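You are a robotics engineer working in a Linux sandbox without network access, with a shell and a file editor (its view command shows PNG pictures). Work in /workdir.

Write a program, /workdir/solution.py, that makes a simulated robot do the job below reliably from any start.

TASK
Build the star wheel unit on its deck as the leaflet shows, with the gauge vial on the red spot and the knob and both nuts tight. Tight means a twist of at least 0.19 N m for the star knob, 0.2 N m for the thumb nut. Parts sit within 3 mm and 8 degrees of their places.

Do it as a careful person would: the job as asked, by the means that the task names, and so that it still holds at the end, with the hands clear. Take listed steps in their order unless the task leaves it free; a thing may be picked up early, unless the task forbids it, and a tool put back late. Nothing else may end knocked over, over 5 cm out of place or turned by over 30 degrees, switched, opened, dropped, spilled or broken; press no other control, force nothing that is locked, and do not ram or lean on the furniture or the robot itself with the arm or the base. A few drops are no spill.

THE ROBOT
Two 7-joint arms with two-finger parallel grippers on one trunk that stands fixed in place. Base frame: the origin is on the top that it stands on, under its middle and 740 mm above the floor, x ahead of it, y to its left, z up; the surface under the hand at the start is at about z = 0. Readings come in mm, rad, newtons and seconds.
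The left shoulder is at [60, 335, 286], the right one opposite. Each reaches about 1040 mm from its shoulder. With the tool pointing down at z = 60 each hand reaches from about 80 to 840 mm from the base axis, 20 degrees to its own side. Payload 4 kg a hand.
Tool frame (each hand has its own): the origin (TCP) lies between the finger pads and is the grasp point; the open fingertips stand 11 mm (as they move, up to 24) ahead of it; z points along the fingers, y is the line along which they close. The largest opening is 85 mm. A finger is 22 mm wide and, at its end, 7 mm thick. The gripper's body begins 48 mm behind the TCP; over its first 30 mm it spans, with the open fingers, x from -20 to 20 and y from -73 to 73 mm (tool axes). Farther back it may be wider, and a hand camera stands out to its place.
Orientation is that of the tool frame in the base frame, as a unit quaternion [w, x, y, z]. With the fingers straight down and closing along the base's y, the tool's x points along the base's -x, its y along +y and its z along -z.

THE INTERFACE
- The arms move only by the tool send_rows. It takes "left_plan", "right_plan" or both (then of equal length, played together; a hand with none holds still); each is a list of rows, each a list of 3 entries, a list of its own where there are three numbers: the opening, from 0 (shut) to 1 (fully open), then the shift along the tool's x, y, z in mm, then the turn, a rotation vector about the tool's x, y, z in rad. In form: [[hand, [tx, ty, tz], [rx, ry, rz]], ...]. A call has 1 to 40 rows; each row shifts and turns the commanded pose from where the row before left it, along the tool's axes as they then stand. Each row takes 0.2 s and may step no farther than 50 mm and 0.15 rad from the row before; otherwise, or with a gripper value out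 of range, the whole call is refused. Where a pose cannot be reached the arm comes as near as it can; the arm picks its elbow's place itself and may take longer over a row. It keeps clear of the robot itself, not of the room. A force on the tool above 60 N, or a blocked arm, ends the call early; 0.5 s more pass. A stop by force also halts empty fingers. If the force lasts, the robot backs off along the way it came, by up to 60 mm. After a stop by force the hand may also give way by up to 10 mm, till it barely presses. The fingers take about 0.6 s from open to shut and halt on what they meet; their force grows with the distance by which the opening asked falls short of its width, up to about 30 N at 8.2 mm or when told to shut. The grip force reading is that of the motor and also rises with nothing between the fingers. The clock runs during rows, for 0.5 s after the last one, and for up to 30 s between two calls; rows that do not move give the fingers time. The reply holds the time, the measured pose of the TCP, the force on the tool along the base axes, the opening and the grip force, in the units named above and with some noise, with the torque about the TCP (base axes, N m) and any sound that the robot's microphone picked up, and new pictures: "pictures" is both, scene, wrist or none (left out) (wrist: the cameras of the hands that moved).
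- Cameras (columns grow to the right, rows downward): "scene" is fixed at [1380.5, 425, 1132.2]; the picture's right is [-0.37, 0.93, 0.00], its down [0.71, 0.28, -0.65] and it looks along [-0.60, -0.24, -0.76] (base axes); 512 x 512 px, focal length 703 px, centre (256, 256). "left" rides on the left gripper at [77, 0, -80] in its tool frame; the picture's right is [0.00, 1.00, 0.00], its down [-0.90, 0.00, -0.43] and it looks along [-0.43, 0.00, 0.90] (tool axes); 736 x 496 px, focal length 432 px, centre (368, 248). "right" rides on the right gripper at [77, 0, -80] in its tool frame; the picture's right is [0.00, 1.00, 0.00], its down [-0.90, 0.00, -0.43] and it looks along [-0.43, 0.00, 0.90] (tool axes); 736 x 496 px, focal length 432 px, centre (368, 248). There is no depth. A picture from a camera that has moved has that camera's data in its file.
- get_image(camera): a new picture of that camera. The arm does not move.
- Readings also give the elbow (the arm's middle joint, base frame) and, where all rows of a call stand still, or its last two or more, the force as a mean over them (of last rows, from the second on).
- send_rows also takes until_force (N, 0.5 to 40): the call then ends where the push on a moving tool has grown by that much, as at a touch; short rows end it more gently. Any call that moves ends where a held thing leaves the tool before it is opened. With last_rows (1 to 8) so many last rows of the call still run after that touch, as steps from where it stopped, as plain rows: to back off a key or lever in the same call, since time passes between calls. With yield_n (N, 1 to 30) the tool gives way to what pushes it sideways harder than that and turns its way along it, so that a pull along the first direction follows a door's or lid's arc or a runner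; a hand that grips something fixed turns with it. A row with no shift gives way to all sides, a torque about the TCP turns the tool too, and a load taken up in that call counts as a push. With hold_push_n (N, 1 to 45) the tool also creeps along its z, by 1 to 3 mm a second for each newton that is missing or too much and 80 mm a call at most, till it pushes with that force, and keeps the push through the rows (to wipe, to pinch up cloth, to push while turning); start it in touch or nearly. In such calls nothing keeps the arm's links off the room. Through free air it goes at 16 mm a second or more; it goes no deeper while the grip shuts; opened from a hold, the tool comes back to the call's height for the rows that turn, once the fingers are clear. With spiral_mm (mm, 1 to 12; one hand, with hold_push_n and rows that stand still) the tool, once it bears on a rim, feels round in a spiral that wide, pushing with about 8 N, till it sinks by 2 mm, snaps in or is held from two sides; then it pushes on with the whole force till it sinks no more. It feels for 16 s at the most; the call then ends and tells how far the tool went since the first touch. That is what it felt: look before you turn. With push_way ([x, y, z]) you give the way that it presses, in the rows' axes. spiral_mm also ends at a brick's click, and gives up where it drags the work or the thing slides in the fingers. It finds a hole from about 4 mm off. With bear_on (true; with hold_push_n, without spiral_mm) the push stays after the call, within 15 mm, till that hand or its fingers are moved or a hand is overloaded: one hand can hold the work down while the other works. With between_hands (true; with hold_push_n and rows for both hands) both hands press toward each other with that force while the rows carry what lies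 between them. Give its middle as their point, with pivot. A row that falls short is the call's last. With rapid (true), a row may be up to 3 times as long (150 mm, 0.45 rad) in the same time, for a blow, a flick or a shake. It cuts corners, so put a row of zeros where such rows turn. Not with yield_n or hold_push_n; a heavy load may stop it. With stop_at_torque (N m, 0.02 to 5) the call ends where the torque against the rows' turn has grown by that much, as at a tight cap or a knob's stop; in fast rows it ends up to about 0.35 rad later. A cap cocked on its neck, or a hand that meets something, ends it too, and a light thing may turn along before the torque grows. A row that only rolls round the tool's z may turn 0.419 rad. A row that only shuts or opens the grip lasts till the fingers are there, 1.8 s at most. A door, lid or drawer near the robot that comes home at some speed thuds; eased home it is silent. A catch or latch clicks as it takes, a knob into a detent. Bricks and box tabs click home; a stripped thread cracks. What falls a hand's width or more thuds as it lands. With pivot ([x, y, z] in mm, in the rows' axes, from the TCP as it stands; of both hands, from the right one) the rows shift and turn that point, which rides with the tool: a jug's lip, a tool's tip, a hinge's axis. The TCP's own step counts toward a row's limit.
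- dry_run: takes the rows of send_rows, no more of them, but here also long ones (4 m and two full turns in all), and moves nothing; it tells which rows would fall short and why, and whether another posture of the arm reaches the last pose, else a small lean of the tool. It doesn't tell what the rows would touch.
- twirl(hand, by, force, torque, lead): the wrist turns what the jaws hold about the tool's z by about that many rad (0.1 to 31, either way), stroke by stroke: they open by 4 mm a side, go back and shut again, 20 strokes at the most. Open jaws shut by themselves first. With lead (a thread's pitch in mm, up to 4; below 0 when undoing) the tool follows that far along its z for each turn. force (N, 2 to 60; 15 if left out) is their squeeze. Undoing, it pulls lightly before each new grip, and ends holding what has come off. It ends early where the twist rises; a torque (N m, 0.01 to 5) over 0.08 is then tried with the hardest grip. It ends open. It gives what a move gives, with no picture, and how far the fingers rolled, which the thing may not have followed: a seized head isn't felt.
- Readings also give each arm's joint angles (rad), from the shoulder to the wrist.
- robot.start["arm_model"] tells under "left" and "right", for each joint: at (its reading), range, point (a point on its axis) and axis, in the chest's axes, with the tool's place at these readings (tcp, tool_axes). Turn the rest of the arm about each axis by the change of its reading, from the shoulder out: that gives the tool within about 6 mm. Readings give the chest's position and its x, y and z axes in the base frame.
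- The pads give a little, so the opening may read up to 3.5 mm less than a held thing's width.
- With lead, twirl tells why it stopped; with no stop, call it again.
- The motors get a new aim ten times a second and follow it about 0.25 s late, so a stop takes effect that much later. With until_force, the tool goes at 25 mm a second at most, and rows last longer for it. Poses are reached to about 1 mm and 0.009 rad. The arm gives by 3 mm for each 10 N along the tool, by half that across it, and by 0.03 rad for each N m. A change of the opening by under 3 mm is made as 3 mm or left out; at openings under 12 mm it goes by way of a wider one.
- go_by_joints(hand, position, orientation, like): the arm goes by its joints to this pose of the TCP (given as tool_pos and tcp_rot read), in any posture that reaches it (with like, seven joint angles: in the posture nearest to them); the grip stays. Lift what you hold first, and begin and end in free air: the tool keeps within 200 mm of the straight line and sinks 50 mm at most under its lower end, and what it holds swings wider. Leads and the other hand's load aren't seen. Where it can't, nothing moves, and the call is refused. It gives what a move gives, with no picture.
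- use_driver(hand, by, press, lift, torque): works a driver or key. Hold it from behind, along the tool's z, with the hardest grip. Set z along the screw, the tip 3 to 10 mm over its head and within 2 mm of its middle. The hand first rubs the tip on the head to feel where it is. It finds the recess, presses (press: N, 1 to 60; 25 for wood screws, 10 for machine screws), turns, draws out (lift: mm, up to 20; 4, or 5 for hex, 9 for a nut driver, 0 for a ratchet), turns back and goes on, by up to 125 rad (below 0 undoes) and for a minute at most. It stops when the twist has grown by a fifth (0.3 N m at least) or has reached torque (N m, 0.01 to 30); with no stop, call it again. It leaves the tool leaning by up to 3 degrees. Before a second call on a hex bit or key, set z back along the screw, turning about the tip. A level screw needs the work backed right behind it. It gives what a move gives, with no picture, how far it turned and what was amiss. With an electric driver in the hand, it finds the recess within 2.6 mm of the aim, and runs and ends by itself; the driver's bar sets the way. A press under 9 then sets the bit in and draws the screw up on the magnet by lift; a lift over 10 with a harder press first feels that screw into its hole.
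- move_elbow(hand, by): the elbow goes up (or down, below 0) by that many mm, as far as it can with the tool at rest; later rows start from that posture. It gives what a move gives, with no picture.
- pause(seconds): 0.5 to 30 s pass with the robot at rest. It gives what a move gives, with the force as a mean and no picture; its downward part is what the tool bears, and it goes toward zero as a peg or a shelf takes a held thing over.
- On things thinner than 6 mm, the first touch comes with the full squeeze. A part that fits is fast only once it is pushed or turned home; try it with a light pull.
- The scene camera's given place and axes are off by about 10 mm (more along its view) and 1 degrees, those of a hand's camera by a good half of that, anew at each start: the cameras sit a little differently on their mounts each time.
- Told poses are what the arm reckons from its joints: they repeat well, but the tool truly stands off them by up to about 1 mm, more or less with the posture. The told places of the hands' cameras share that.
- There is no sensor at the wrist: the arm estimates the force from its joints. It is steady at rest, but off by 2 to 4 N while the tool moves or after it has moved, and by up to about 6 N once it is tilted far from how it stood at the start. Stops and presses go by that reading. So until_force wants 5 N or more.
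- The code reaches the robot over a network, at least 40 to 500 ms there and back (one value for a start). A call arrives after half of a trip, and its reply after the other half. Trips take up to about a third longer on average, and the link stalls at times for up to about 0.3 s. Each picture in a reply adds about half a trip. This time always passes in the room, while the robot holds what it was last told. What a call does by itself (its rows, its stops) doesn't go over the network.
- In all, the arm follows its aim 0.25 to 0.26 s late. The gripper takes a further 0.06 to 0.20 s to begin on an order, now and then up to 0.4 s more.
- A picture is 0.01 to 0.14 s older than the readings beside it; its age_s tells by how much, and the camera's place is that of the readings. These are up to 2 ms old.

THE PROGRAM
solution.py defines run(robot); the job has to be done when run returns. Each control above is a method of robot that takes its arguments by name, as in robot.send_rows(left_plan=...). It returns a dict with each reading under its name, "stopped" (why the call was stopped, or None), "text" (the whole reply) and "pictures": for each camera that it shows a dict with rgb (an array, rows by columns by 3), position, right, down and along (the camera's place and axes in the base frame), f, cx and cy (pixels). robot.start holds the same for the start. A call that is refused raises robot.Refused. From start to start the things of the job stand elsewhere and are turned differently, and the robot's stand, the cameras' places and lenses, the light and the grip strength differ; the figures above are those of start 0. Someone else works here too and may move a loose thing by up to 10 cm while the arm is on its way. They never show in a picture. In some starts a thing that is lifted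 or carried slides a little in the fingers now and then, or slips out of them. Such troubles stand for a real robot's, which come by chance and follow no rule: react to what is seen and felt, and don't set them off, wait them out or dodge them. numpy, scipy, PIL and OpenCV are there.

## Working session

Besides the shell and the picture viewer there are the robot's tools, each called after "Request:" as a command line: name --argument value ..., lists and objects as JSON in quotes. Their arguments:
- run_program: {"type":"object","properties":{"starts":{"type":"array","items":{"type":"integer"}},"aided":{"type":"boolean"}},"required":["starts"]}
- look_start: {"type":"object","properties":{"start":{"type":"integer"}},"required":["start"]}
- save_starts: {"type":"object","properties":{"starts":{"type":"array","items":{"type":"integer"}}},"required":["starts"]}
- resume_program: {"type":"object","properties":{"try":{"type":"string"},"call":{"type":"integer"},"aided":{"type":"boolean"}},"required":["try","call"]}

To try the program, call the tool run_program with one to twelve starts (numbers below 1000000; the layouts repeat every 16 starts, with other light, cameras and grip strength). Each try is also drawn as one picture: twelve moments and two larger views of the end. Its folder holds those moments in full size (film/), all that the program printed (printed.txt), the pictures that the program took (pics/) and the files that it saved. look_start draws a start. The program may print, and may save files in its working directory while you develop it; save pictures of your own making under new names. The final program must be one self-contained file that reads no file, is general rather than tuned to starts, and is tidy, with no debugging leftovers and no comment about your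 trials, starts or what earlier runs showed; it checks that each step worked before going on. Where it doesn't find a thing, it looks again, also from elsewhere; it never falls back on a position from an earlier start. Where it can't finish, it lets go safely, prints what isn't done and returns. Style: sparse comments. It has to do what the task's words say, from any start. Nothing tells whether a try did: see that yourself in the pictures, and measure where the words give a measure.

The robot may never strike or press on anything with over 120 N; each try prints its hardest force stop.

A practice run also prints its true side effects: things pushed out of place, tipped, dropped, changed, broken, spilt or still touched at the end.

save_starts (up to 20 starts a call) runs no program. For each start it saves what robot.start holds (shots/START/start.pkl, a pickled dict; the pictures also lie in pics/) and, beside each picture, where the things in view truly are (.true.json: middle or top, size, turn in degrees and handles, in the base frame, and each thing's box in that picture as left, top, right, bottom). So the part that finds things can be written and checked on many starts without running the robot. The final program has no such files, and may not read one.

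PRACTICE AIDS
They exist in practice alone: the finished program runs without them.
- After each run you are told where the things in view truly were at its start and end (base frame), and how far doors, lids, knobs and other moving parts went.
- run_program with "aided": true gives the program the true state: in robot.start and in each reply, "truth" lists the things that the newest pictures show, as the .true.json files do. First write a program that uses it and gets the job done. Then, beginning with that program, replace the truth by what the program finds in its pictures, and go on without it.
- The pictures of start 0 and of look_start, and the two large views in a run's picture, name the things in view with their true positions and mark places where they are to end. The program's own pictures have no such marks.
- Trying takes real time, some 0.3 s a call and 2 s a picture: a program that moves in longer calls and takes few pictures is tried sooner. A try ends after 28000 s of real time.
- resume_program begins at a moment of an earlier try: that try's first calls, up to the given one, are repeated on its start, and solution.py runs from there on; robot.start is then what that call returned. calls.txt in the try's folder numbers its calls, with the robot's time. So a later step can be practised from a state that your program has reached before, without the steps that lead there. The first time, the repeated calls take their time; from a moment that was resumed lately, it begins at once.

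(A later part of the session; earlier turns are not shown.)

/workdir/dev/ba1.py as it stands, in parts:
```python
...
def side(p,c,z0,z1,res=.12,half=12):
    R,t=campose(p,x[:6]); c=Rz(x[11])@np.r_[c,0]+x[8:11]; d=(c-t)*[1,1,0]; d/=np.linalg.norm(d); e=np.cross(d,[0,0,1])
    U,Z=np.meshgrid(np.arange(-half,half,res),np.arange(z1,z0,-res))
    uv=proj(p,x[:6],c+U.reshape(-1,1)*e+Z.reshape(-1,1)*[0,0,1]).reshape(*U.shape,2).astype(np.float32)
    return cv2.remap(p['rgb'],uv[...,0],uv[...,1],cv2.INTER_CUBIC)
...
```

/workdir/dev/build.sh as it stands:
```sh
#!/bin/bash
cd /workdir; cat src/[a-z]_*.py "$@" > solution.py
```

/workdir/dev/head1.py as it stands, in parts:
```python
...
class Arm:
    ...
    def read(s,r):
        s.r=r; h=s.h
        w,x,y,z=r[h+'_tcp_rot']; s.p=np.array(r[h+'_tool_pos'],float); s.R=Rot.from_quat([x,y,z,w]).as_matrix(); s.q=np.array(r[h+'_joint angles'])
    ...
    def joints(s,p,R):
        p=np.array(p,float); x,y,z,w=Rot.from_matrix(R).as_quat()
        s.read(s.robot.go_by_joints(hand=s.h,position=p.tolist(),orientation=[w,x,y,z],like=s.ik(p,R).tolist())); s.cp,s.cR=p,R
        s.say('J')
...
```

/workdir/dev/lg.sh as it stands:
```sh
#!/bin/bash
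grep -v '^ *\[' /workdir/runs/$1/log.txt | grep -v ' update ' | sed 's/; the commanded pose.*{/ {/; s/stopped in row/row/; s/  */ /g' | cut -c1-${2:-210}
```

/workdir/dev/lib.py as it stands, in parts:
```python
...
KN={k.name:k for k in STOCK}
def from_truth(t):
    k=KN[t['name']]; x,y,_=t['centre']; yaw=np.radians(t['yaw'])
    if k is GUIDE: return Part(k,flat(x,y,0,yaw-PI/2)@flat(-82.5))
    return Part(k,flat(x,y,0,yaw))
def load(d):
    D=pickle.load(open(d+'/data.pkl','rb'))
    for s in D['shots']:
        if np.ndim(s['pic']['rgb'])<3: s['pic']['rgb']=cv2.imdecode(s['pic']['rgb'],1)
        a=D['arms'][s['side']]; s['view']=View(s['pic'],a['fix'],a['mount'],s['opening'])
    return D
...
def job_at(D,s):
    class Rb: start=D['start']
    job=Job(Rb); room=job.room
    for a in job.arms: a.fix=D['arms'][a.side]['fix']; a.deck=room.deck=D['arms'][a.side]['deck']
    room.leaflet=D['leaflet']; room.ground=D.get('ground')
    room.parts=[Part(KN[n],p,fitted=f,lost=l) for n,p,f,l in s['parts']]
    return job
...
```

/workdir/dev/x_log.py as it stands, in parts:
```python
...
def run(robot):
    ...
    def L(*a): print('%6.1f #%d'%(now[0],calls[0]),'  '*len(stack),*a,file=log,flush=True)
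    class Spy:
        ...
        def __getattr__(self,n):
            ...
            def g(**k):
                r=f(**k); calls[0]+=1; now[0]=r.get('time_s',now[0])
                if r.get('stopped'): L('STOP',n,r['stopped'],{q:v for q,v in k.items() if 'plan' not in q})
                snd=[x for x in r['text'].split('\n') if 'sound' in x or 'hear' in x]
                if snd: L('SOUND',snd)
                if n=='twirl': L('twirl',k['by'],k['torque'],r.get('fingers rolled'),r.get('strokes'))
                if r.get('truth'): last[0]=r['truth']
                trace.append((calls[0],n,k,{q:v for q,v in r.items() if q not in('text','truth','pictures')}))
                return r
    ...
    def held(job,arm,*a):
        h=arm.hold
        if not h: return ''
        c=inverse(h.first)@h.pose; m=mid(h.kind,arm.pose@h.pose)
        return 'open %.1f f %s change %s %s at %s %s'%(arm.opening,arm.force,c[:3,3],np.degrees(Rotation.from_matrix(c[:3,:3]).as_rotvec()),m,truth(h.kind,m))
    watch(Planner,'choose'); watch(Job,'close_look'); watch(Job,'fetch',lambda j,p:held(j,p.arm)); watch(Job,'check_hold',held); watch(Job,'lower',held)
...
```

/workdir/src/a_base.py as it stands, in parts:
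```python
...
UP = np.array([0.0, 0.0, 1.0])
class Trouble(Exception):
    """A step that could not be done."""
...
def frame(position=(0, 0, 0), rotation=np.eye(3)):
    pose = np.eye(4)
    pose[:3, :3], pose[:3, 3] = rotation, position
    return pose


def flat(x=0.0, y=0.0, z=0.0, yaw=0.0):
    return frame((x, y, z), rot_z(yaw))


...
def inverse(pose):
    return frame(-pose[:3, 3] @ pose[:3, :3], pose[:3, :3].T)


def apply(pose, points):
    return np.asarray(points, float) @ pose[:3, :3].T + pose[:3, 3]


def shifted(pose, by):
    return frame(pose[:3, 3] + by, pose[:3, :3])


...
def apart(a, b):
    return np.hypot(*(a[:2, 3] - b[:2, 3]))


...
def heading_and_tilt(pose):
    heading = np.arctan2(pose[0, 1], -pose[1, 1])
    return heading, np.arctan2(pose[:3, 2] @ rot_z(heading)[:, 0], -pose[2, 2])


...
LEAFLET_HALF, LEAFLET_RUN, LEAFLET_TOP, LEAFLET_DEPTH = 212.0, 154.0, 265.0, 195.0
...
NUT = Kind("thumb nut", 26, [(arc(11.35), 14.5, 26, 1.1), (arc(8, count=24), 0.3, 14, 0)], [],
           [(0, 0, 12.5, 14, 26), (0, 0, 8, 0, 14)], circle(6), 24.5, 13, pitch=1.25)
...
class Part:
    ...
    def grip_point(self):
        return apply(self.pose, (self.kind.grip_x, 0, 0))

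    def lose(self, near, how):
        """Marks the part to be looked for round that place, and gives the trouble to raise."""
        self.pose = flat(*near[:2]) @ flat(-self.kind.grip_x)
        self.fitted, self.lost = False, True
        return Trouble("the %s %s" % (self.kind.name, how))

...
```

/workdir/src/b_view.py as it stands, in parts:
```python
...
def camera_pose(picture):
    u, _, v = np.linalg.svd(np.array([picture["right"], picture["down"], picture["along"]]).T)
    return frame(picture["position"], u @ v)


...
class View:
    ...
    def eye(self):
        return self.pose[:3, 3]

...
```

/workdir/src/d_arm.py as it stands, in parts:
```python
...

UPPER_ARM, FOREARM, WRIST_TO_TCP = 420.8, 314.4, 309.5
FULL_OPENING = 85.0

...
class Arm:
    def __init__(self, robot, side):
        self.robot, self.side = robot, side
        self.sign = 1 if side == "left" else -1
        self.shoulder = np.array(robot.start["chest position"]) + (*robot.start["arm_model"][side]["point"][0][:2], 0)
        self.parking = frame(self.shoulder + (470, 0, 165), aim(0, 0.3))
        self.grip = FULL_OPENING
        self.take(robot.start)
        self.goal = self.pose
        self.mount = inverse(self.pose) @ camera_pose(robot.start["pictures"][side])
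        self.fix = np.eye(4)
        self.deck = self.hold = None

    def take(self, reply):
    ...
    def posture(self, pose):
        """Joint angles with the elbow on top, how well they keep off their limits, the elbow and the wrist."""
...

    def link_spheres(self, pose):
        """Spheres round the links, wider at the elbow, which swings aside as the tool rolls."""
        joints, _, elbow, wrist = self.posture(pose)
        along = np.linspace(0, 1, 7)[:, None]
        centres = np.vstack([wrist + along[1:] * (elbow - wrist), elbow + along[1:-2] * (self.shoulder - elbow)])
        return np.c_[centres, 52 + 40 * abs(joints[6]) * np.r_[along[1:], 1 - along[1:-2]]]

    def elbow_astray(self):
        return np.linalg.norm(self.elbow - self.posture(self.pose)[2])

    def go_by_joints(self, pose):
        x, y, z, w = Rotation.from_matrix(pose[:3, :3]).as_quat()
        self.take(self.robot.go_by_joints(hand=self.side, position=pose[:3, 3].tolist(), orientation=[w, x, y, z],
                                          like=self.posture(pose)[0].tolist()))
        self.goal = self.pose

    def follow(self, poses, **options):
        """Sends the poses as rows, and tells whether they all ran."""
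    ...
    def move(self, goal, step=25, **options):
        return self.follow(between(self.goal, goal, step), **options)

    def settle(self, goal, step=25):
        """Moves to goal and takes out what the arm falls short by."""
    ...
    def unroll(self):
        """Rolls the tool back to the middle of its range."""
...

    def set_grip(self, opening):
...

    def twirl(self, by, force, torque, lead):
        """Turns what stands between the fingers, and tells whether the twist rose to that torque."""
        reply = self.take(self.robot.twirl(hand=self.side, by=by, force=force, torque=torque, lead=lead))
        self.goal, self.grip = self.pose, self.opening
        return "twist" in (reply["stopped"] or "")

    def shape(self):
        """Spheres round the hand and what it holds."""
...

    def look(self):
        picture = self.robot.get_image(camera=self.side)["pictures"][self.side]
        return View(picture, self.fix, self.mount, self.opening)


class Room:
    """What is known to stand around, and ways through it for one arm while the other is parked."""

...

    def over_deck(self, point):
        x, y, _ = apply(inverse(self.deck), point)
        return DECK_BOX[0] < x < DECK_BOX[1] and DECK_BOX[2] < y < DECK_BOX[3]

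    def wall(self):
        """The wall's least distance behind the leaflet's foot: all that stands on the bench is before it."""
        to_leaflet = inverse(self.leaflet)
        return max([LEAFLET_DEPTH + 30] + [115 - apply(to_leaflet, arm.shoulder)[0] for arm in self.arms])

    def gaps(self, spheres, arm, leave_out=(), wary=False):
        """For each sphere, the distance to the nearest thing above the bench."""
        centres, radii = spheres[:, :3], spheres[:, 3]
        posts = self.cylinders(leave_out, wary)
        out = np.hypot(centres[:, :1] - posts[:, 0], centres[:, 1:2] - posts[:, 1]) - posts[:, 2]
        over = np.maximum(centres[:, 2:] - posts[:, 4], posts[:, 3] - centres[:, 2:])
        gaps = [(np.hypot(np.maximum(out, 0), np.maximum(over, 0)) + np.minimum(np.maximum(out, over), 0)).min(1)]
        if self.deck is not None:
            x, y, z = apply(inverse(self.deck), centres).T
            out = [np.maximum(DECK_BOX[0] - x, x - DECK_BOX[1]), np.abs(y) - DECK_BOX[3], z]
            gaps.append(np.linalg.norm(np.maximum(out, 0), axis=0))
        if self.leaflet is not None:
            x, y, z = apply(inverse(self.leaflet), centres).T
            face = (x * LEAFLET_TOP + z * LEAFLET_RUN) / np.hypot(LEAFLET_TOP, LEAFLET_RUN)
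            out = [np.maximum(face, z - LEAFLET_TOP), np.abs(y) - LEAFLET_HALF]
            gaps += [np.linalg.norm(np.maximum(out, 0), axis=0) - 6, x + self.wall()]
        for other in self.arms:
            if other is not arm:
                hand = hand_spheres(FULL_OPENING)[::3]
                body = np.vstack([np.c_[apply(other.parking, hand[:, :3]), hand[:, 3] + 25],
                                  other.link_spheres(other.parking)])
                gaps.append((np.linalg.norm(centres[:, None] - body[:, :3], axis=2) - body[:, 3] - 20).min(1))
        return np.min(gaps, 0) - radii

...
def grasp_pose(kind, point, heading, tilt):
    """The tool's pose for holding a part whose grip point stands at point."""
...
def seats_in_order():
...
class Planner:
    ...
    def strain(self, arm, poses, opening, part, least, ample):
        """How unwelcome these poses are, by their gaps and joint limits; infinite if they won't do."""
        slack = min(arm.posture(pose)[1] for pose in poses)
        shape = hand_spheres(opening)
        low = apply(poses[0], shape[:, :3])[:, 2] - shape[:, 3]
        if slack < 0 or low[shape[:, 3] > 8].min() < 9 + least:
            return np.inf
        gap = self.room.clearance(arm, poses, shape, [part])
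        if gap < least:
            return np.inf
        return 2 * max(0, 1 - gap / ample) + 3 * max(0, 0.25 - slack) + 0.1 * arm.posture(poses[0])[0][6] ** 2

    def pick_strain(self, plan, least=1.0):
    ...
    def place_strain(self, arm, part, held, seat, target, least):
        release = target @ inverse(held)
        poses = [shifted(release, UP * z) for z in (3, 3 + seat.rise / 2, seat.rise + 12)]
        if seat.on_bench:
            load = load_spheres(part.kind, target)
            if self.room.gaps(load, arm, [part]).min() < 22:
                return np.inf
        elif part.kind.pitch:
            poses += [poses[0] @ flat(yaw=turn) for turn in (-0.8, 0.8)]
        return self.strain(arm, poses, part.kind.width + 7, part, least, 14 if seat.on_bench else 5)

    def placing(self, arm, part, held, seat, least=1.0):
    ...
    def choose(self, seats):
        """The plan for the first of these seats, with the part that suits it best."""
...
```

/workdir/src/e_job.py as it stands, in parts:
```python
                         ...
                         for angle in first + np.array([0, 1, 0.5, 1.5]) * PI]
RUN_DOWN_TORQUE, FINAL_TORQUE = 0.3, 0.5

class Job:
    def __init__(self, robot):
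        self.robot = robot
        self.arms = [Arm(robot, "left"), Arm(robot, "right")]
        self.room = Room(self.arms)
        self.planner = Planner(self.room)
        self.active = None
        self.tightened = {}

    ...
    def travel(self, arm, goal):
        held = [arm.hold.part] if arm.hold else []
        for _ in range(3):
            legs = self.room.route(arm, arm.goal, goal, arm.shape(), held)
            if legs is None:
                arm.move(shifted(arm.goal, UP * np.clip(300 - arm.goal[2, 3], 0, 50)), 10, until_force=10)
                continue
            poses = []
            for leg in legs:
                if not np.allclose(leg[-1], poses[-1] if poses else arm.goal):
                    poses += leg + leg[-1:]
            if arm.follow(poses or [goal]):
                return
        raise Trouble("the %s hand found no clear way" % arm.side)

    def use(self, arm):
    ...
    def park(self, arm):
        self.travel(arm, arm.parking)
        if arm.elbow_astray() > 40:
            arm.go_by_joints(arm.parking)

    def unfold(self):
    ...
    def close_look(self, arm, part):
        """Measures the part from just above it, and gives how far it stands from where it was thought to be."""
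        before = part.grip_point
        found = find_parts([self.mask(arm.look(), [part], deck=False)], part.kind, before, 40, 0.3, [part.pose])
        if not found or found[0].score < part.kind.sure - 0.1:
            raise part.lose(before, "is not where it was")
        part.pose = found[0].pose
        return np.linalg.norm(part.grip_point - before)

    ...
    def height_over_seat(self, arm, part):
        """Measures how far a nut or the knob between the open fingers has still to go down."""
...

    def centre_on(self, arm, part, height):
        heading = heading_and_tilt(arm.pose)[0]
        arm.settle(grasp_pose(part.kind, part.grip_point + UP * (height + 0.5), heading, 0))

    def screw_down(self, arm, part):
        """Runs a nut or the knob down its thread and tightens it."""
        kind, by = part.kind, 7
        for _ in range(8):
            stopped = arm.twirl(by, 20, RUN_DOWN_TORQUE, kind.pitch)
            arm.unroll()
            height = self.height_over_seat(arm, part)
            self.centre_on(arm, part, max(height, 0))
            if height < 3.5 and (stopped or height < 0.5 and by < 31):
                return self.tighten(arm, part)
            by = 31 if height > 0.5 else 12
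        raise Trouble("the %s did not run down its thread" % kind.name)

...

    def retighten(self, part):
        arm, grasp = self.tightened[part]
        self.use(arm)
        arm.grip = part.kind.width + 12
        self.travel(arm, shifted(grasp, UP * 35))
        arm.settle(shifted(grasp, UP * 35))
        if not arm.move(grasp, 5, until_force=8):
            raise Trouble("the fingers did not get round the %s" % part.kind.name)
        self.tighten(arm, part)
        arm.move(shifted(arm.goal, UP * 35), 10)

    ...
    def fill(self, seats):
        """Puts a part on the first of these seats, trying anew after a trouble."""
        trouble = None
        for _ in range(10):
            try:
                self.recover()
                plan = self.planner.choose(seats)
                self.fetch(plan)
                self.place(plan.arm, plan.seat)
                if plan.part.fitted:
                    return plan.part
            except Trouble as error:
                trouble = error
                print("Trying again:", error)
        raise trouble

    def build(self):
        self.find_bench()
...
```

```bash
cd /workdir; cat > dev/x_e2.py <<'EOF'
RESUME=('017_start32',340)
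def DEV_RUN(job):
    arm=job.arms[1]; part=next(p for p in job.room.parts if p.kind is NUT and p.fitted)
    def yaw():
        r=job.robot.get_image(camera='right'); return [t['yaw'] for t in r['truth'] if t['name']==NUT.name and t['centre'][2]>40]
    def back():
        arm.set_grip(37); arm.unroll(); arm.take(job.robot.move_elbow(hand='right',by=150)); arm.goal=arm.pose; job.centre_on(arm,part,0)
    back(); LOG('yaw',yaw()); base=arm.goal
    def stroke(sign,step,n,every):
        arm.set_grip(33); arm.settle(base@flat(yaw=-.2*sign)); arm.set_grip(0); out=[]
        for i in range(n):
            arm.follow([arm.goal@flat(yaw=sign*step*k) for k in range(1,every+1)]); out.append('%.2f/%d'%(arm.reply['right_wrist_torque'][2],yaw()[0]))
        LOG('stroke',sign,step*every,*out)
    stroke(-1,.02,12,2); stroke(1,.02,16,2); stroke(1,.02,8,4)
    for i in range(3):
        s=arm.twirl(6,60,.6,1.25); back(); LOG('twirl',s,yaw())
    stroke(-1,.02,12,2); stroke(-1,.02,12,2)
EOF
dev/build.sh dev/x_log.py dev/x_e2.py
```

```text
(no output)
```

Request:
resume_program --try "017_start32" --call 340 --aided true

```text
start 32: the program ran to its end; ended at 977 s after 181 calls; force stops 0; side effects: star nut0 is still touched; picture: runs/022_start32/film.png
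truly, at the start (base frame, mm): bronze collar middle [422.0, 167.0, 5.0], turned 73.0 degrees; white star wheel middle [902.0, 132.0, 11.0], turned -136.0 degrees; black spacer middle [487.0, -104.0, 7.0], turned -53.0 degrees; blue star wheel middle [816.0, -66.0, 11.0], turned 97.0 degrees; curved guide middle [248.0, -192.0, 6.0], turned 30.0 degrees; red gauge vial middle [927.0, -84.0, 39.0], turned 123.0 degrees; clamp disc middle [185.0, 112.0, 5.0], turned 0.0 degrees; steel sleeve middle [617.0, -121.0, 11.0], turned 154.0 degrees; steel sleeve middle [299.0, 40.0, 11.0], turned 170.0 degrees; star knob middle [185.0, 9.0, 14.0], turned 163.0 degrees; thumb nut middle [487.0, 146.0, 13.0], turned 126.0 degrees; thumb nut middle [343.0, 91.0, 13.0], turned -3.0 degrees; leaflet middle [614.0, -256.0, 133.0], turned 179.0 degrees
truly, at the end (base frame, mm): white star wheel middle [600.0, 0.0, 33.0], turned -90.0 degrees; blue star wheel middle [600.0, 0.0, 69.0], turned -1.0 degrees; curved guide middle [600.0, 82.0, 40.0], turned -180.0 degrees; clamp disc middle [185.0, 112.0, 5.0], turned 0.0 degrees; steel sleeve middle [528.0, 75.0, 23.0], turned 74.0 degrees; star knob middle [185.0, 9.0, 14.0], turned 163.0 degrees; thumb nut middle [528.0, 75.0, 59.0], turned 45.0 degrees; thumb nut middle [343.0, 91.0, 13.0], turned -3.0 degrees; leaflet middle [614.0, -256.0, 133.0], turned 179.0 degrees
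time 976.4 calls 521 real 333
```

```bash
cd /workdir; dev/lg.sh 022_start32 250 | grep -v STOP
```

```text
 761.2 #349 yaw [46.0]
 781.9 #379 stroke -1 0.04 0.00/46 -0.11/46 -0.23/48 -0.12/51 -0.10/53 -0.02/55 0.01/57 0.07/59 0.01/62 0.06/64 -0.03/67 0.01/69
 807.1 #417 stroke 1 0.04 0.07/67 0.13/65 0.10/62 0.23/60 0.20/58 0.15/55 0.33/53 0.27/51 0.35/50 0.33/48 0.42/47 0.34/46 0.40/46 0.36/46 0.39/46 0.38/45
 824.9 #436 stroke 1 0.08 0.34/45 0.22/45 0.28/45 0.30/45 0.23/45 0.38/44 0.28/44 0.26/44
 861.5 #437 twirl 6 0.6 6.004 4
 867.4 #445 twirl False [42.0]
 892.7 #446 twirl 6 0.6 6.004 3
 900.3 #452 twirl False [41.0]
 924.5 #453 twirl 6 0.6 6.004 3
 934.0 #461 twirl False [40.0]
 955.0 #491 stroke -1 0.04 -0.16/40 -0.18/40 -0.08/41 0.02/41 -0.10/41 -0.09/41 -0.15/42 -0.07/42 -0.03/42 0.09/42 -0.01/42 -0.11/42
 976.4 #521 stroke -1 0.04 -0.20/43 -0.02/43 -0.21/43 -0.02/44 -0.10/44 -0.04/44 0.09/44 0.00/45 0.09/45 -0.07/45 -0.03/45 -0.08/45
```

```bash
cd /workdir; python3 - <<'EOF'
p='/workdir/src/d_arm.py'; s=open(p).read()
s=s.replace('''        self.fix = np.eye(4)
''','''        self.mounts = []
        self.fix = np.eye(4)
''')
s=s.replace('''        picture = self.robot.get_image(camera=self.side)["pictures"][self.side]
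''','''        picture = self.robot.get_image(camera=self.side)["pictures"][self.side]
        if len(self.mounts) < 16:
            self.mounts.append(inverse(self.pose) @ camera_pose(picture))
            mounts = np.array(self.mounts)
            self.mount = frame(np.median(mounts[:, :3, 3], 0), Rotation.from_matrix(mounts[:, :3, :3]).mean().as_matrix())
''')
a=s.index('    def link_spheres'); b=s.index('    def go_by_joints')
s=s[:a]+'''    def link_spheres(self, pose):
        """Spheres round the links, wider at the elbow, which swings aside as the tool rolls."""
        _, _, elbow, wrist = self.posture(pose)
        along = np.linspace(0, 1, 7)[:, None]
        centres = np.vstack([wrist + along[1:] * (elbow - wrist), elbow + along[1:-2] * (self.shoulder - elbow)])
        return np.c_[centres, LINK_RADIUS + 25 * np.r_[along[1:], 1 - along[1:-2]]]

    def elbow_astray(self):
        return np.linalg.norm(self.elbow - self.posture(self.pose)[2])

    def centre_elbow(self):
        for _ in range(3):
            if self.elbow_astray() > 25:
                self.take(self.robot.move_elbow(hand=self.side, by=150))

'''+s[b:]
s=s.replace('''UPPER_ARM, FOREARM, WRIST_TO_TCP = 420.8, 314.4, 309.5
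''','''UPPER_ARM, FOREARM, WRIST_TO_TCP, LINK_RADIUS = 420.8, 314.4, 309.5, 52.0
ELBOW_SWING = 100.0     # for each rad that the wrist turns
''')
a=s.index('    def wall(self)'); b=s.index('    def gaps')
s=s[:a]+'''    def off_wall(self, points):
        """The least distance to the wall, which stands behind the leaflet and behind both shoulders."""
        if self.leaflet is None:
            return np.full(np.shape(points)[:-1], 1000.0)
        to_leaflet = inverse(self.leaflet)
        behind = max([LEAFLET_DEPTH + 30] + [100 - apply(to_leaflet, arm.shoulder)[0] for arm in self.arms])
        return apply(to_leaflet, points)[..., 0] + behind

'''+s[b:]
s=s.replace("- 6, x + self.wall()]","- 6, self.off_wall(centres)]")
s=s.replace('''        return 2 * max(0, 1 - gap / ample) + 3 * max(0, 0.25 - slack) + 0.1 * arm.posture(poses[0])[0][6] ** 2
''','''        joints, _, elbow, _ = arm.posture(poses[0])
        cramped = max(0, 1 - self.room.off_wall(elbow) / 400)
        return 2 * max(0, 1 - gap / ample) + 3 * max(0, 0.25 - slack) + 0.1 * joints[6] ** 2 + 2 * cramped
''')
s=s.replace('''        elif part.kind.pitch:
''','''        elif part.kind.pitch:
            if self.room.off_wall(arm.posture(release)[2]) < LINK_RADIUS + 2.2 * ELBOW_SWING:
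                return np.inf
''')
open(p,'w').write(s)

p='/workdir/src/e_job.py'; s=open(p).read()
s=s.replace('''            if arm.follow(poses or [goal]):
                return
        raise Trouble("the %s hand found no clear way" % arm.side)
''','''            if self.sweep(arm, poses or [goal]):
                return
            arm.centre_elbow()
        raise Trouble("the %s hand found no clear way" % arm.side)

    def sweep(self, arm, poses):
        """Follows the poses in stretches short enough to keep the swinging elbow off the wall."""
        while poses:
            postures = [arm.posture(pose) for pose in [arm.pose] + poses]
            gaps = self.room.off_wall(np.array([posture[2] for posture in postures])) - LINK_RADIUS
            astray = gaps[0] + LINK_RADIUS - self.room.off_wall(arm.elbow)
            if arm.elbow_astray() > 110 or astray > 0.3 * gaps.min():
                arm.centre_elbow()
                astray = gaps[0] + LINK_RADIUS - self.room.off_wall(arm.elbow)
            wrist = np.array([posture[0][[0, 4, 6]] for posture in postures])
            swings = ELBOW_SWING * np.abs(wrist - wrist[0]).sum(1)
            count = max(2, np.cumprod(gaps - astray - swings > 10)[1:].sum())
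            if not arm.follow(poses[:count]):
                return False
            poses = poses[count:]
        return True
''')
s=s.replace('''        if arm.elbow_astray() > 40:
            arm.go_by_joints(arm.parking)
''','''        arm.centre_elbow()
''')
s=s.replace('''RUN_DOWN_TORQUE, FINAL_TORQUE = 0.3, 0.5''','''RUN_DOWN_TORQUE, FINAL_TORQUE, PROOF_TORQUE = 0.28, 0.5, 0.24''')
s=s.replace('''        if not found or found[0].score < part.kind.sure - 0.1:
            raise part.lose(before, "is not where it was")
''','''        found = [other for other in found
                 if other.score > part.kind.sure - (0.3 if np.linalg.norm(other.grip_point - before) < 7 else 0.1)]
        if not found:
            raise part.lose(before, "is not where it was")
''')
a=s.index('    def screw_down'); b=s.index('    def retighten')
s=s[:a]+'''    def twirl(self, arm, part, by, force, torque):
        """Turns a nut or the knob; tells whether the twist stopped it, and how high it then stands."""
        stopped = arm.twirl(by, force, torque, np.copysign(part.kind.pitch, by))
        arm.set_grip(part.kind.width + 12)
        arm.unroll()
        height = self.height_over_seat(arm, part)
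        heading = heading_and_tilt(arm.pose)[0]
        arm.settle(grasp_pose(part.kind, part.grip_point + UP * (max(height, 0) + 0.5), heading, 0))
        return stopped, height

    def screw_down(self, arm, part):
        """Runs a nut or the knob down its thread and tightens it."""
        _, height = self.twirl(arm, part, 7, 20, RUN_DOWN_TORQUE)
        for _ in range(8):
            before = height
            stopped, height = self.twirl(arm, part, 31, 20, RUN_DOWN_TORQUE)
            if stopped or before - height < 1.5:
                if height < 2.5:
                    return self.tighten(arm, part)
                # It has not caught the thread well: back a little, press it on, and try again.
                self.twirl(arm, part, -3, 20, FINAL_TORQUE)
                arm.set_grip(0)
                arm.move(shifted(arm.goal, -3 * UP), 1, until_force=8)
        raise Trouble("the %s did not run down its thread" % part.kind.name)

    def tighten(self, arm, part):
        for _ in range(4):
            self.twirl(arm, part, 6, 60, FINAL_TORQUE)
            stopped, height = self.twirl(arm, part, 1.5, 20, PROOF_TORQUE)
            if stopped and height < 2.5:
                self.tight[part] = arm, arm.goal
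                return
        raise Trouble("the %s did not get tight" % part.kind.name)

'''+s[b:]
a=s.index('    def centre_on'); b=s.index('    def twirl')
s=s[:a]+s[b:]
s=s.replace('self.tightened','self.tight')
s=s.replace('''            except Trouble as error:
                trouble = error
                print("Trying again:", error)
''','''            except Trouble as error:
                trouble = error
                if self.room.part_on(seats[0]):
                    break
                print("Trying again:", error)
''')
open(p,'w').write(s)
p='/workdir/src/d_arm.py'; s=open(p).read()
s=s.replace('''    def over_deck''','''    def part_on(self, seat):
        return next((part for part in self.parts if part.fitted and part.kind is seat.kind
                     and apart(part.pose, self.deck @ seat.pose) < 10), None)

    def over_deck''')
open(p,'w').write(s)
s=open('dev/x_log.py').read()
s=s.replace("L('twirl',k['by'],k['torque'],r.get('fingers rolled'),r.get('strokes'))","L('twirl',k['by'],k['torque'],r.get('fingers rolled'),r.get('strokes'),bool(r['stopped']))")
s=s.replace("if r.get('stopped'): L('STOP'","if r.get('stopped') and 'twist' not in r['stopped']: L('STOP'")
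s=s.replace("'open %.1f f %s change","'open %.1f grip %.0f f %s change").replace("%(arm.opening,arm.force,c[","%(arm.opening,arm.reply[arm.side+'_grasp_force'],arm.force,c[")
open('dev/x_log.py','w').write(s)
EOF
cat > dev/t_plan.py <<'EOF'
exec(open('/workdir/dev/lib.py').read())
for d in sorted(glob.glob('/workdir/runs/01[156]_*'))[int(sys.argv[1]):int(sys.argv[2])]:
    D=pickle.load(open(d+'/data.pkl','rb')); n=int(d.split('start')[1])
    D.setdefault('start',pickle.load(open(f'/workdir/shots/{n%16}/start.pkl','rb')))
    job=job_at(D,dict(parts=[])); room=job.room
    room.parts=[from_truth(t) for t in D['truth'] if t['name'] in KN]
    room.ground=cv2.convexHull(np.array([p.grip_point[:2] for p in room.parts],np.float32))
    out=[]; t0=time.time()
    for seats in seats_in_order():
        for i in range(len(seats)):
            for _ in range(3):
                try: b=job.planner.choose(seats[i:])
                except (Trouble,IndexError) as e: out.append('NONE '+seats[0].kind.name); break
                out.append('%s%s:%s%.1f/%.1f%s'%('RELAY-'*b.seat.on_bench,b.part.kind.name.split()[-1][:3],b.arm.side[0],b.tilt,b.cost,'!'*(b.spare<16)))
                b.part.pose=b.target; b.part.fitted=not b.seat.on_bench
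                if b.part.fitted: break
    print(n%16,' '.join(out),'%.0fs'%(time.time()-t0),flush=True)
EOF
(python3 dev/t_plan.py 0 8 > /tmp/p1.txt & python3 dev/t_plan.py 8 16 > /tmp/p2.txt; wait); cat /tmp/p1.txt /tmp/p2.txt
```

```text
0 col:r0.5/1.7 whe:l0.7/1.6 spa:l0.0/0.4 whe:l0.5/1.4 sle:l0.3/0.5 sle:l0.0/0.1 gui:l0.0/0.2 nut:l0.0/1.0 nut:l0.0/0.0 via:l1.0/2.3 dis:l-0.3/1.1 kno:l0.0/0.2 5s
8 col:r0.5/1.8 whe:r0.3/0.7 spa:r0.0/0.5 whe:l0.0/0.1 sle:l0.0/0.1 sle:l0.0/0.4 gui:l0.0/1.6 nut:l0.0/0.0 nut:r0.0/0.0 via:l0.0/0.0 dis:l0.0/0.0 kno:r0.0/0.0 12s
1 col:r0.5/1.6 whe:l0.3/0.5 spa:r0.0/0.6 whe:l0.5/1.6 sle:l0.0/0.0 sle:l0.0/0.0 gui:l0.0/0.2 nut:l0.0/0.7 nut:l0.0/0.0 via:l0.0/0.0 dis:l0.0/0.0 kno:l0.0/0.0 6s
2 col:r0.5/1.6 whe:l0.5/1.3 spa:l0.0/0.2 whe:l0.8/2.2 sle:l0.0/0.2 sle:l0.0/0.1 gui:l-0.3/1.4 nut:l0.0/0.0 nut:l0.0/0.0 via:l0.3/0.4 dis:l0.0/0.1 kno:l0.0/0.0 7s
3 col:r0.5/1.7 whe:l0.0/0.0 spa:l0.0/0.0 whe:l0.5/1.1 sle:l0.0/0.3 sle:l0.0/0.1 gui:l-0.3/1.5 nut:l0.0/0.4 nut:l0.0/0.6 via:l0.3/0.4 dis:l0.0/0.1 RELAY-kno:r-0.3/1.1 kno:l0.0/0.0 6s
4 col:r0.5/1.7 whe:l0.0/0.0 spa:l0.0/0.0 whe:l0.5/1.0 sle:l0.0/0.0 sle:l0.0/1.0 gui:l0.3/1.0 nut:l0.0/0.2 nut:l0.0/0.5 via:l0.8/2.1 dis:l0.0/0.0 kno:l0.0/0.0 6s
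5 col:l0.5/1.6 whe:l0.3/0.4 spa:l0.0/0.0 whe:l0.7/1.6 sle:r0.0/0.4 sle:l0.0/0.1 gui:l0.0/0.1 nut:l0.0/1.0 nut:l0.0/0.0 via:l0.5/1.0 dis:l0.3/0.4 kno:l0.0/0.0 7s
15 col:r-0.5/1.8 whe:r0.3/0.8 spa:l0.0/0.0 whe:l0.0/0.1 sle:l0.0/0.1 sle:l-0.3/1.0 gui:r0.0/0.1 nut:l0.0/0.2 nut:r0.0/0.0 via:l0.0/0.0 dis:r-0.3/0.9 RELAY-kno:l0.3/0.4 kno:l0.0/0.0 6s
6 col:r0.5/1.3 whe:l0.3/0.4 spa:l0.0/0.0 whe:l0.7/1.6 sle:r0.0/0.5 sle:l0.0/0.2 gui:l0.0/0.0 nut:l0.0/0.0 nut:l0.0/0.2 via:r1.0/3.0 dis:l0.0/0.0 kno:l0.0/0.0 6s
7 col:l0.5/1.5 whe:l0.3/1.0 spa:l0.0/0.0 whe:l0.8/2.1 sle:l0.0/0.1 sle:l0.0/0.0 gui:l0.0/0.1 nut:l0.0/0.0 nut:l0.0/0.0 via:l0.5/1.0 dis:l0.3/0.4 kno:l0.0/0.3 6s
9 col:l-0.5/1.8 whe:l0.0/0.0 spa:l0.0/0.0 whe:l0.5/1.1 sle:l0.0/0.0 sle:l0.0/0.0 gui:l0.0/0.1 nut:l0.0/0.0 nut:l0.0/0.0 via:l1.0/2.6 dis:l0.0/0.0 kno:r0.0/0.6 8s
10 col:l0.5/1.4 whe:l0.0/0.0 spa:l0.0/0.3 whe:l0.7/1.6 sle:r0.0/0.6 sle:l0.0/0.0 gui:l0.0/0.4 nut:l0.0/0.0 nut:l0.0/0.0 via:l0.3/0.4 dis:l0.0/0.0 RELAY-kno:r-0.3/1.3 kno:l0.0/0.0 6s
11 col:l0.5/1.6 whe:l0.5/1.1 spa:l0.0/0.0 whe:l0.7/1.6 sle:l0.0/0.5 sle:l0.0/0.6 gui:l0.3/0.9 nut:l0.0/0.0 nut:l0.0/0.0 via:l0.7/1.5 dis:l0.0/0.2 kno:l0.0/0.0 5s
12 col:l-0.5/1.8 whe:l0.8/2.4 spa:l0.0/0.0 whe:l0.5/1.5 sle:l0.3/0.5 sle:l0.0/0.0 gui:l0.0/0.6 nut:l0.0/0.0 nut:l0.0/0.0 via:l0.5/1.5 dis:r0.3/1.3 kno:l0.0/0.0 5s
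13 col:r0.5/1.8 whe:l0.0/0.4 spa:l0.0/0.0 whe:l0.5/1.0 sle:l0.0/0.0 sle:l0.0/0.0 gui:l0.0/0.1 nut:r0.0/1.2 nut:l0.0/0.7 via:l0.7/1.8 dis:r0.0/0.6 kno:r0.0/0.5 6s
14 col:l-0.5/1.8 whe:l0.3/0.4 spa:l0.0/0.2 whe:l0.8/2.0 sle:l0.0/0.0 sle:l0.0/0.6 gui:l0.3/0.7 nut:l0.0/0.1 RELAY-nut:r0.3/1.0 nut:l0.0/0.0 via:l0.7/1.7 dis:r0.3/1.1 kno:l0.0/0.0 7s
```

```bash
cd /workdir; ls; wc -l src/*; cat dev/build.sh; cat dev/x_log.py; cat dev/lg.sh
```

```text
dev
pics
runs
shots
solution.py
src
start0
  242 src/a_base.py
  263 src/b_view.py
  211 src/c_parts.py
  453 src/d_arm.py
  424 src/e_job.py
 1593 total
#!/bin/bash
cd /workdir; cat src/[a-z]_*.py "$@" > solution.py


# ======== development overlay: logging only
import pickle, time, traceback
np.set_printoptions(precision=2,suppress=True,linewidth=200)
def run(robot):
    log=open('log.txt','w'); shots=[]; trace=[]; stack=[]; last=[None]; calls=[0]; now=[0.0]
    def L(*a): print('%6.1f #%d'%(now[0],calls[0]),'  '*len(stack),*a,file=log,flush=True)
    class Spy:
        start=robot.start; Refused=robot.Refused
        def __getattr__(self,n):
            f=getattr(robot,n)
            def g(**k):
                r=f(**k); calls[0]+=1; now[0]=r.get('time_s',now[0])
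                if r.get('stopped') and 'twist' not in r['stopped']: L('STOP',n,r['stopped'],{q:v for q,v in k.items() if 'plan' not in q})
                snd=[x for x in r['text'].split('\n') if 'sound' in x or 'hear' in x]
                if snd: L('SOUND',snd)
                if n=='twirl': L('twirl',k['by'],k['torque'],r.get('fingers rolled'),r.get('strokes'),bool(r['stopped']))
                if r.get('truth'): last[0]=r['truth']
                trace.append((calls[0],n,k,{q:v for q,v in r.items() if q not in('text','truth','pictures')}))
                return r
            return g
    def truth(kind,at):
        c=[t for t in last[0] or [] if t['name']==kind.name]
        if not c: return ''
        t=min(c,key=lambda t:np.linalg.norm(np.array(t['centre'])-at)); return 'TRUE %s yaw %s tilt %s'%(t['centre'],t['yaw'],t['tilt'])
    def mid(kind,pose): return apply(pose,(82.5 if kind is GUIDE else 0,0,kind.height/2))
    def show(x):
        if isinstance(x,Arm): return x.side
        if isinstance(x,Part): m=mid(x.kind,x.pose); return '%s %s %.0f %s'%(x.kind.name,m,np.degrees(yaw_of(x.pose)),truth(x.kind,m))
        if isinstance(x,Plan): return '%s %s head %.2f tilt %.2f spare %d cost %.2f%s'%(x.arm.side,x.part.kind.name,wrap(x.heading),x.tilt,x.spare,x.cost,' RELAY' if x.seat.on_bench else '')
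        if isinstance(x,Seat): return 'seat%s'%x.pose[:3,3]
        if isinstance(x,(float,np.floating)): return '%.2f'%x
        if isinstance(x,np.ndarray) and x.shape==(4,4): return str(x[:3,3])
        return '' if x is None or isinstance(x,(list,tuple,View)) or np.ndim(x)>1 else str(x)
    def watch(cls,name,after=None,before=False):
        f=getattr(cls,name)
        def g(self,*a,**k):
            if before: L(name+':',*map(show,a))
            stack.append(name)
            try: r=f(self,*a,**k)
            except Trouble as e:
                stack.pop(); L(name,'!!',e); raise
            stack.pop()
            if after!=0: L(name,*map(show,a),'->',show(r),after(self,*a) if after else '')
            return r
        setattr(cls,name,g)
    def held(job,arm,*a):
        h=arm.hold
        if not h: return ''
        c=inverse(h.first)@h.pose; m=mid(h.kind,arm.pose@h.pose)
        return 'open %.1f grip %.0f f %s change %s %s at %s %s'%(arm.opening,arm.reply[arm.side+'_grasp_force'],arm.force,c[:3,3],np.degrees(Rotation.from_matrix(c[:3,:3]).as_rotvec()),m,truth(h.kind,m))
    watch(Planner,'choose'); watch(Job,'close_look'); watch(Job,'fetch',lambda j,p:held(j,p.arm)); watch(Job,'check_hold',held); watch(Job,'lower',held)
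    watch(Job,'confirm'); watch(Job,'height_over_seat'); watch(Job,'seek',before=True); watch(Job,'put_aside',before=True); watch(Job,'tighten'); watch(Job,'travel',0); watch(Job,'place',0)
    watch(Job,'take_stock',lambda j:' '.join('%s %.2f'%(p.kind.name.split()[-1],p.score) for p in j.room.parts)); watch(Hold,'update')
    for n in EXTRA_WATCH: watch(Job,n,before=True)
    def look(arm):
        p=arm.robot.get_image(camera=arm.side)['pictures'][arm.side]
        shots.append(dict(tag='/'.join(stack),call=calls[0],side=arm.side,pic=dict(p,rgb=cv2.imencode('.png',np.asarray(p['rgb']))[1]),opening=arm.opening,truth=last[0],
            pose=arm.pose,held=arm.hold and (arm.hold.kind.name,arm.hold.pose),parts=[(q.kind.name,q.pose,q.fitted,q.lost) for q in job.room.parts]))
        return View(p,arm.fix,arm.mount,arm.opening)
    Arm.look=look
    global LOG; LOG=L
    if RESUME:
        D=pickle.load(open('/workdir/runs/%s/data.pkl'%RESUME[0],'rb')); Spy.start=robot.start=D['start']; calls[0]=RESUME[1]
    job=Job(Spy()); t0=time.time()
    if RESUME:
        r=job.robot.pause(seconds=.5); s=[s for s in D['shots'] if s['call']<=RESUME[1]][-1]; KN={k.name:k for k in STOCK}
        for a in job.arms:
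            a.take(r); a.goal=a.pose; a.grip=a.opening; a.fix=D['arms'][a.side]['fix']; a.deck=job.room.deck=D['arms'][a.side]['deck']
            if a.side==s['side']: job.active=a
        job.room.leaflet=D['leaflet']; job.room.ground=D['ground']; job.room.parts=[Part(KN[n],p,fitted=f,lost=l) for n,p,f,l in s['parts']]
    try: DEV_RUN(job)
    except Exception: L(traceback.format_exc()); print(traceback.format_exc()[-600:])
    finally:
        print('time',now[0],'calls',calls[0],'real %.0f'%(time.time()-t0))
        pickle.dump(dict(shots=shots,trace=trace,arms={a.side:dict(fix=a.fix,mount=a.mount,deck=a.deck) for a in job.arms},leaflet=job.room.leaflet,ground=job.room.ground,start=robot.start),open('data.pkl','wb'))
EXTRA_WATCH=[]; RESUME=None
def DEV_RUN(job): job.build()
#!/bin/bash
grep -v '^ *\[' /workdir/runs/$1/log.txt | grep -v ' update ' | sed 's/; the commanded pose.*{/ {/; s/stopped in row/row/; s/  */ /g' | cut -c1-${2:-210}
```

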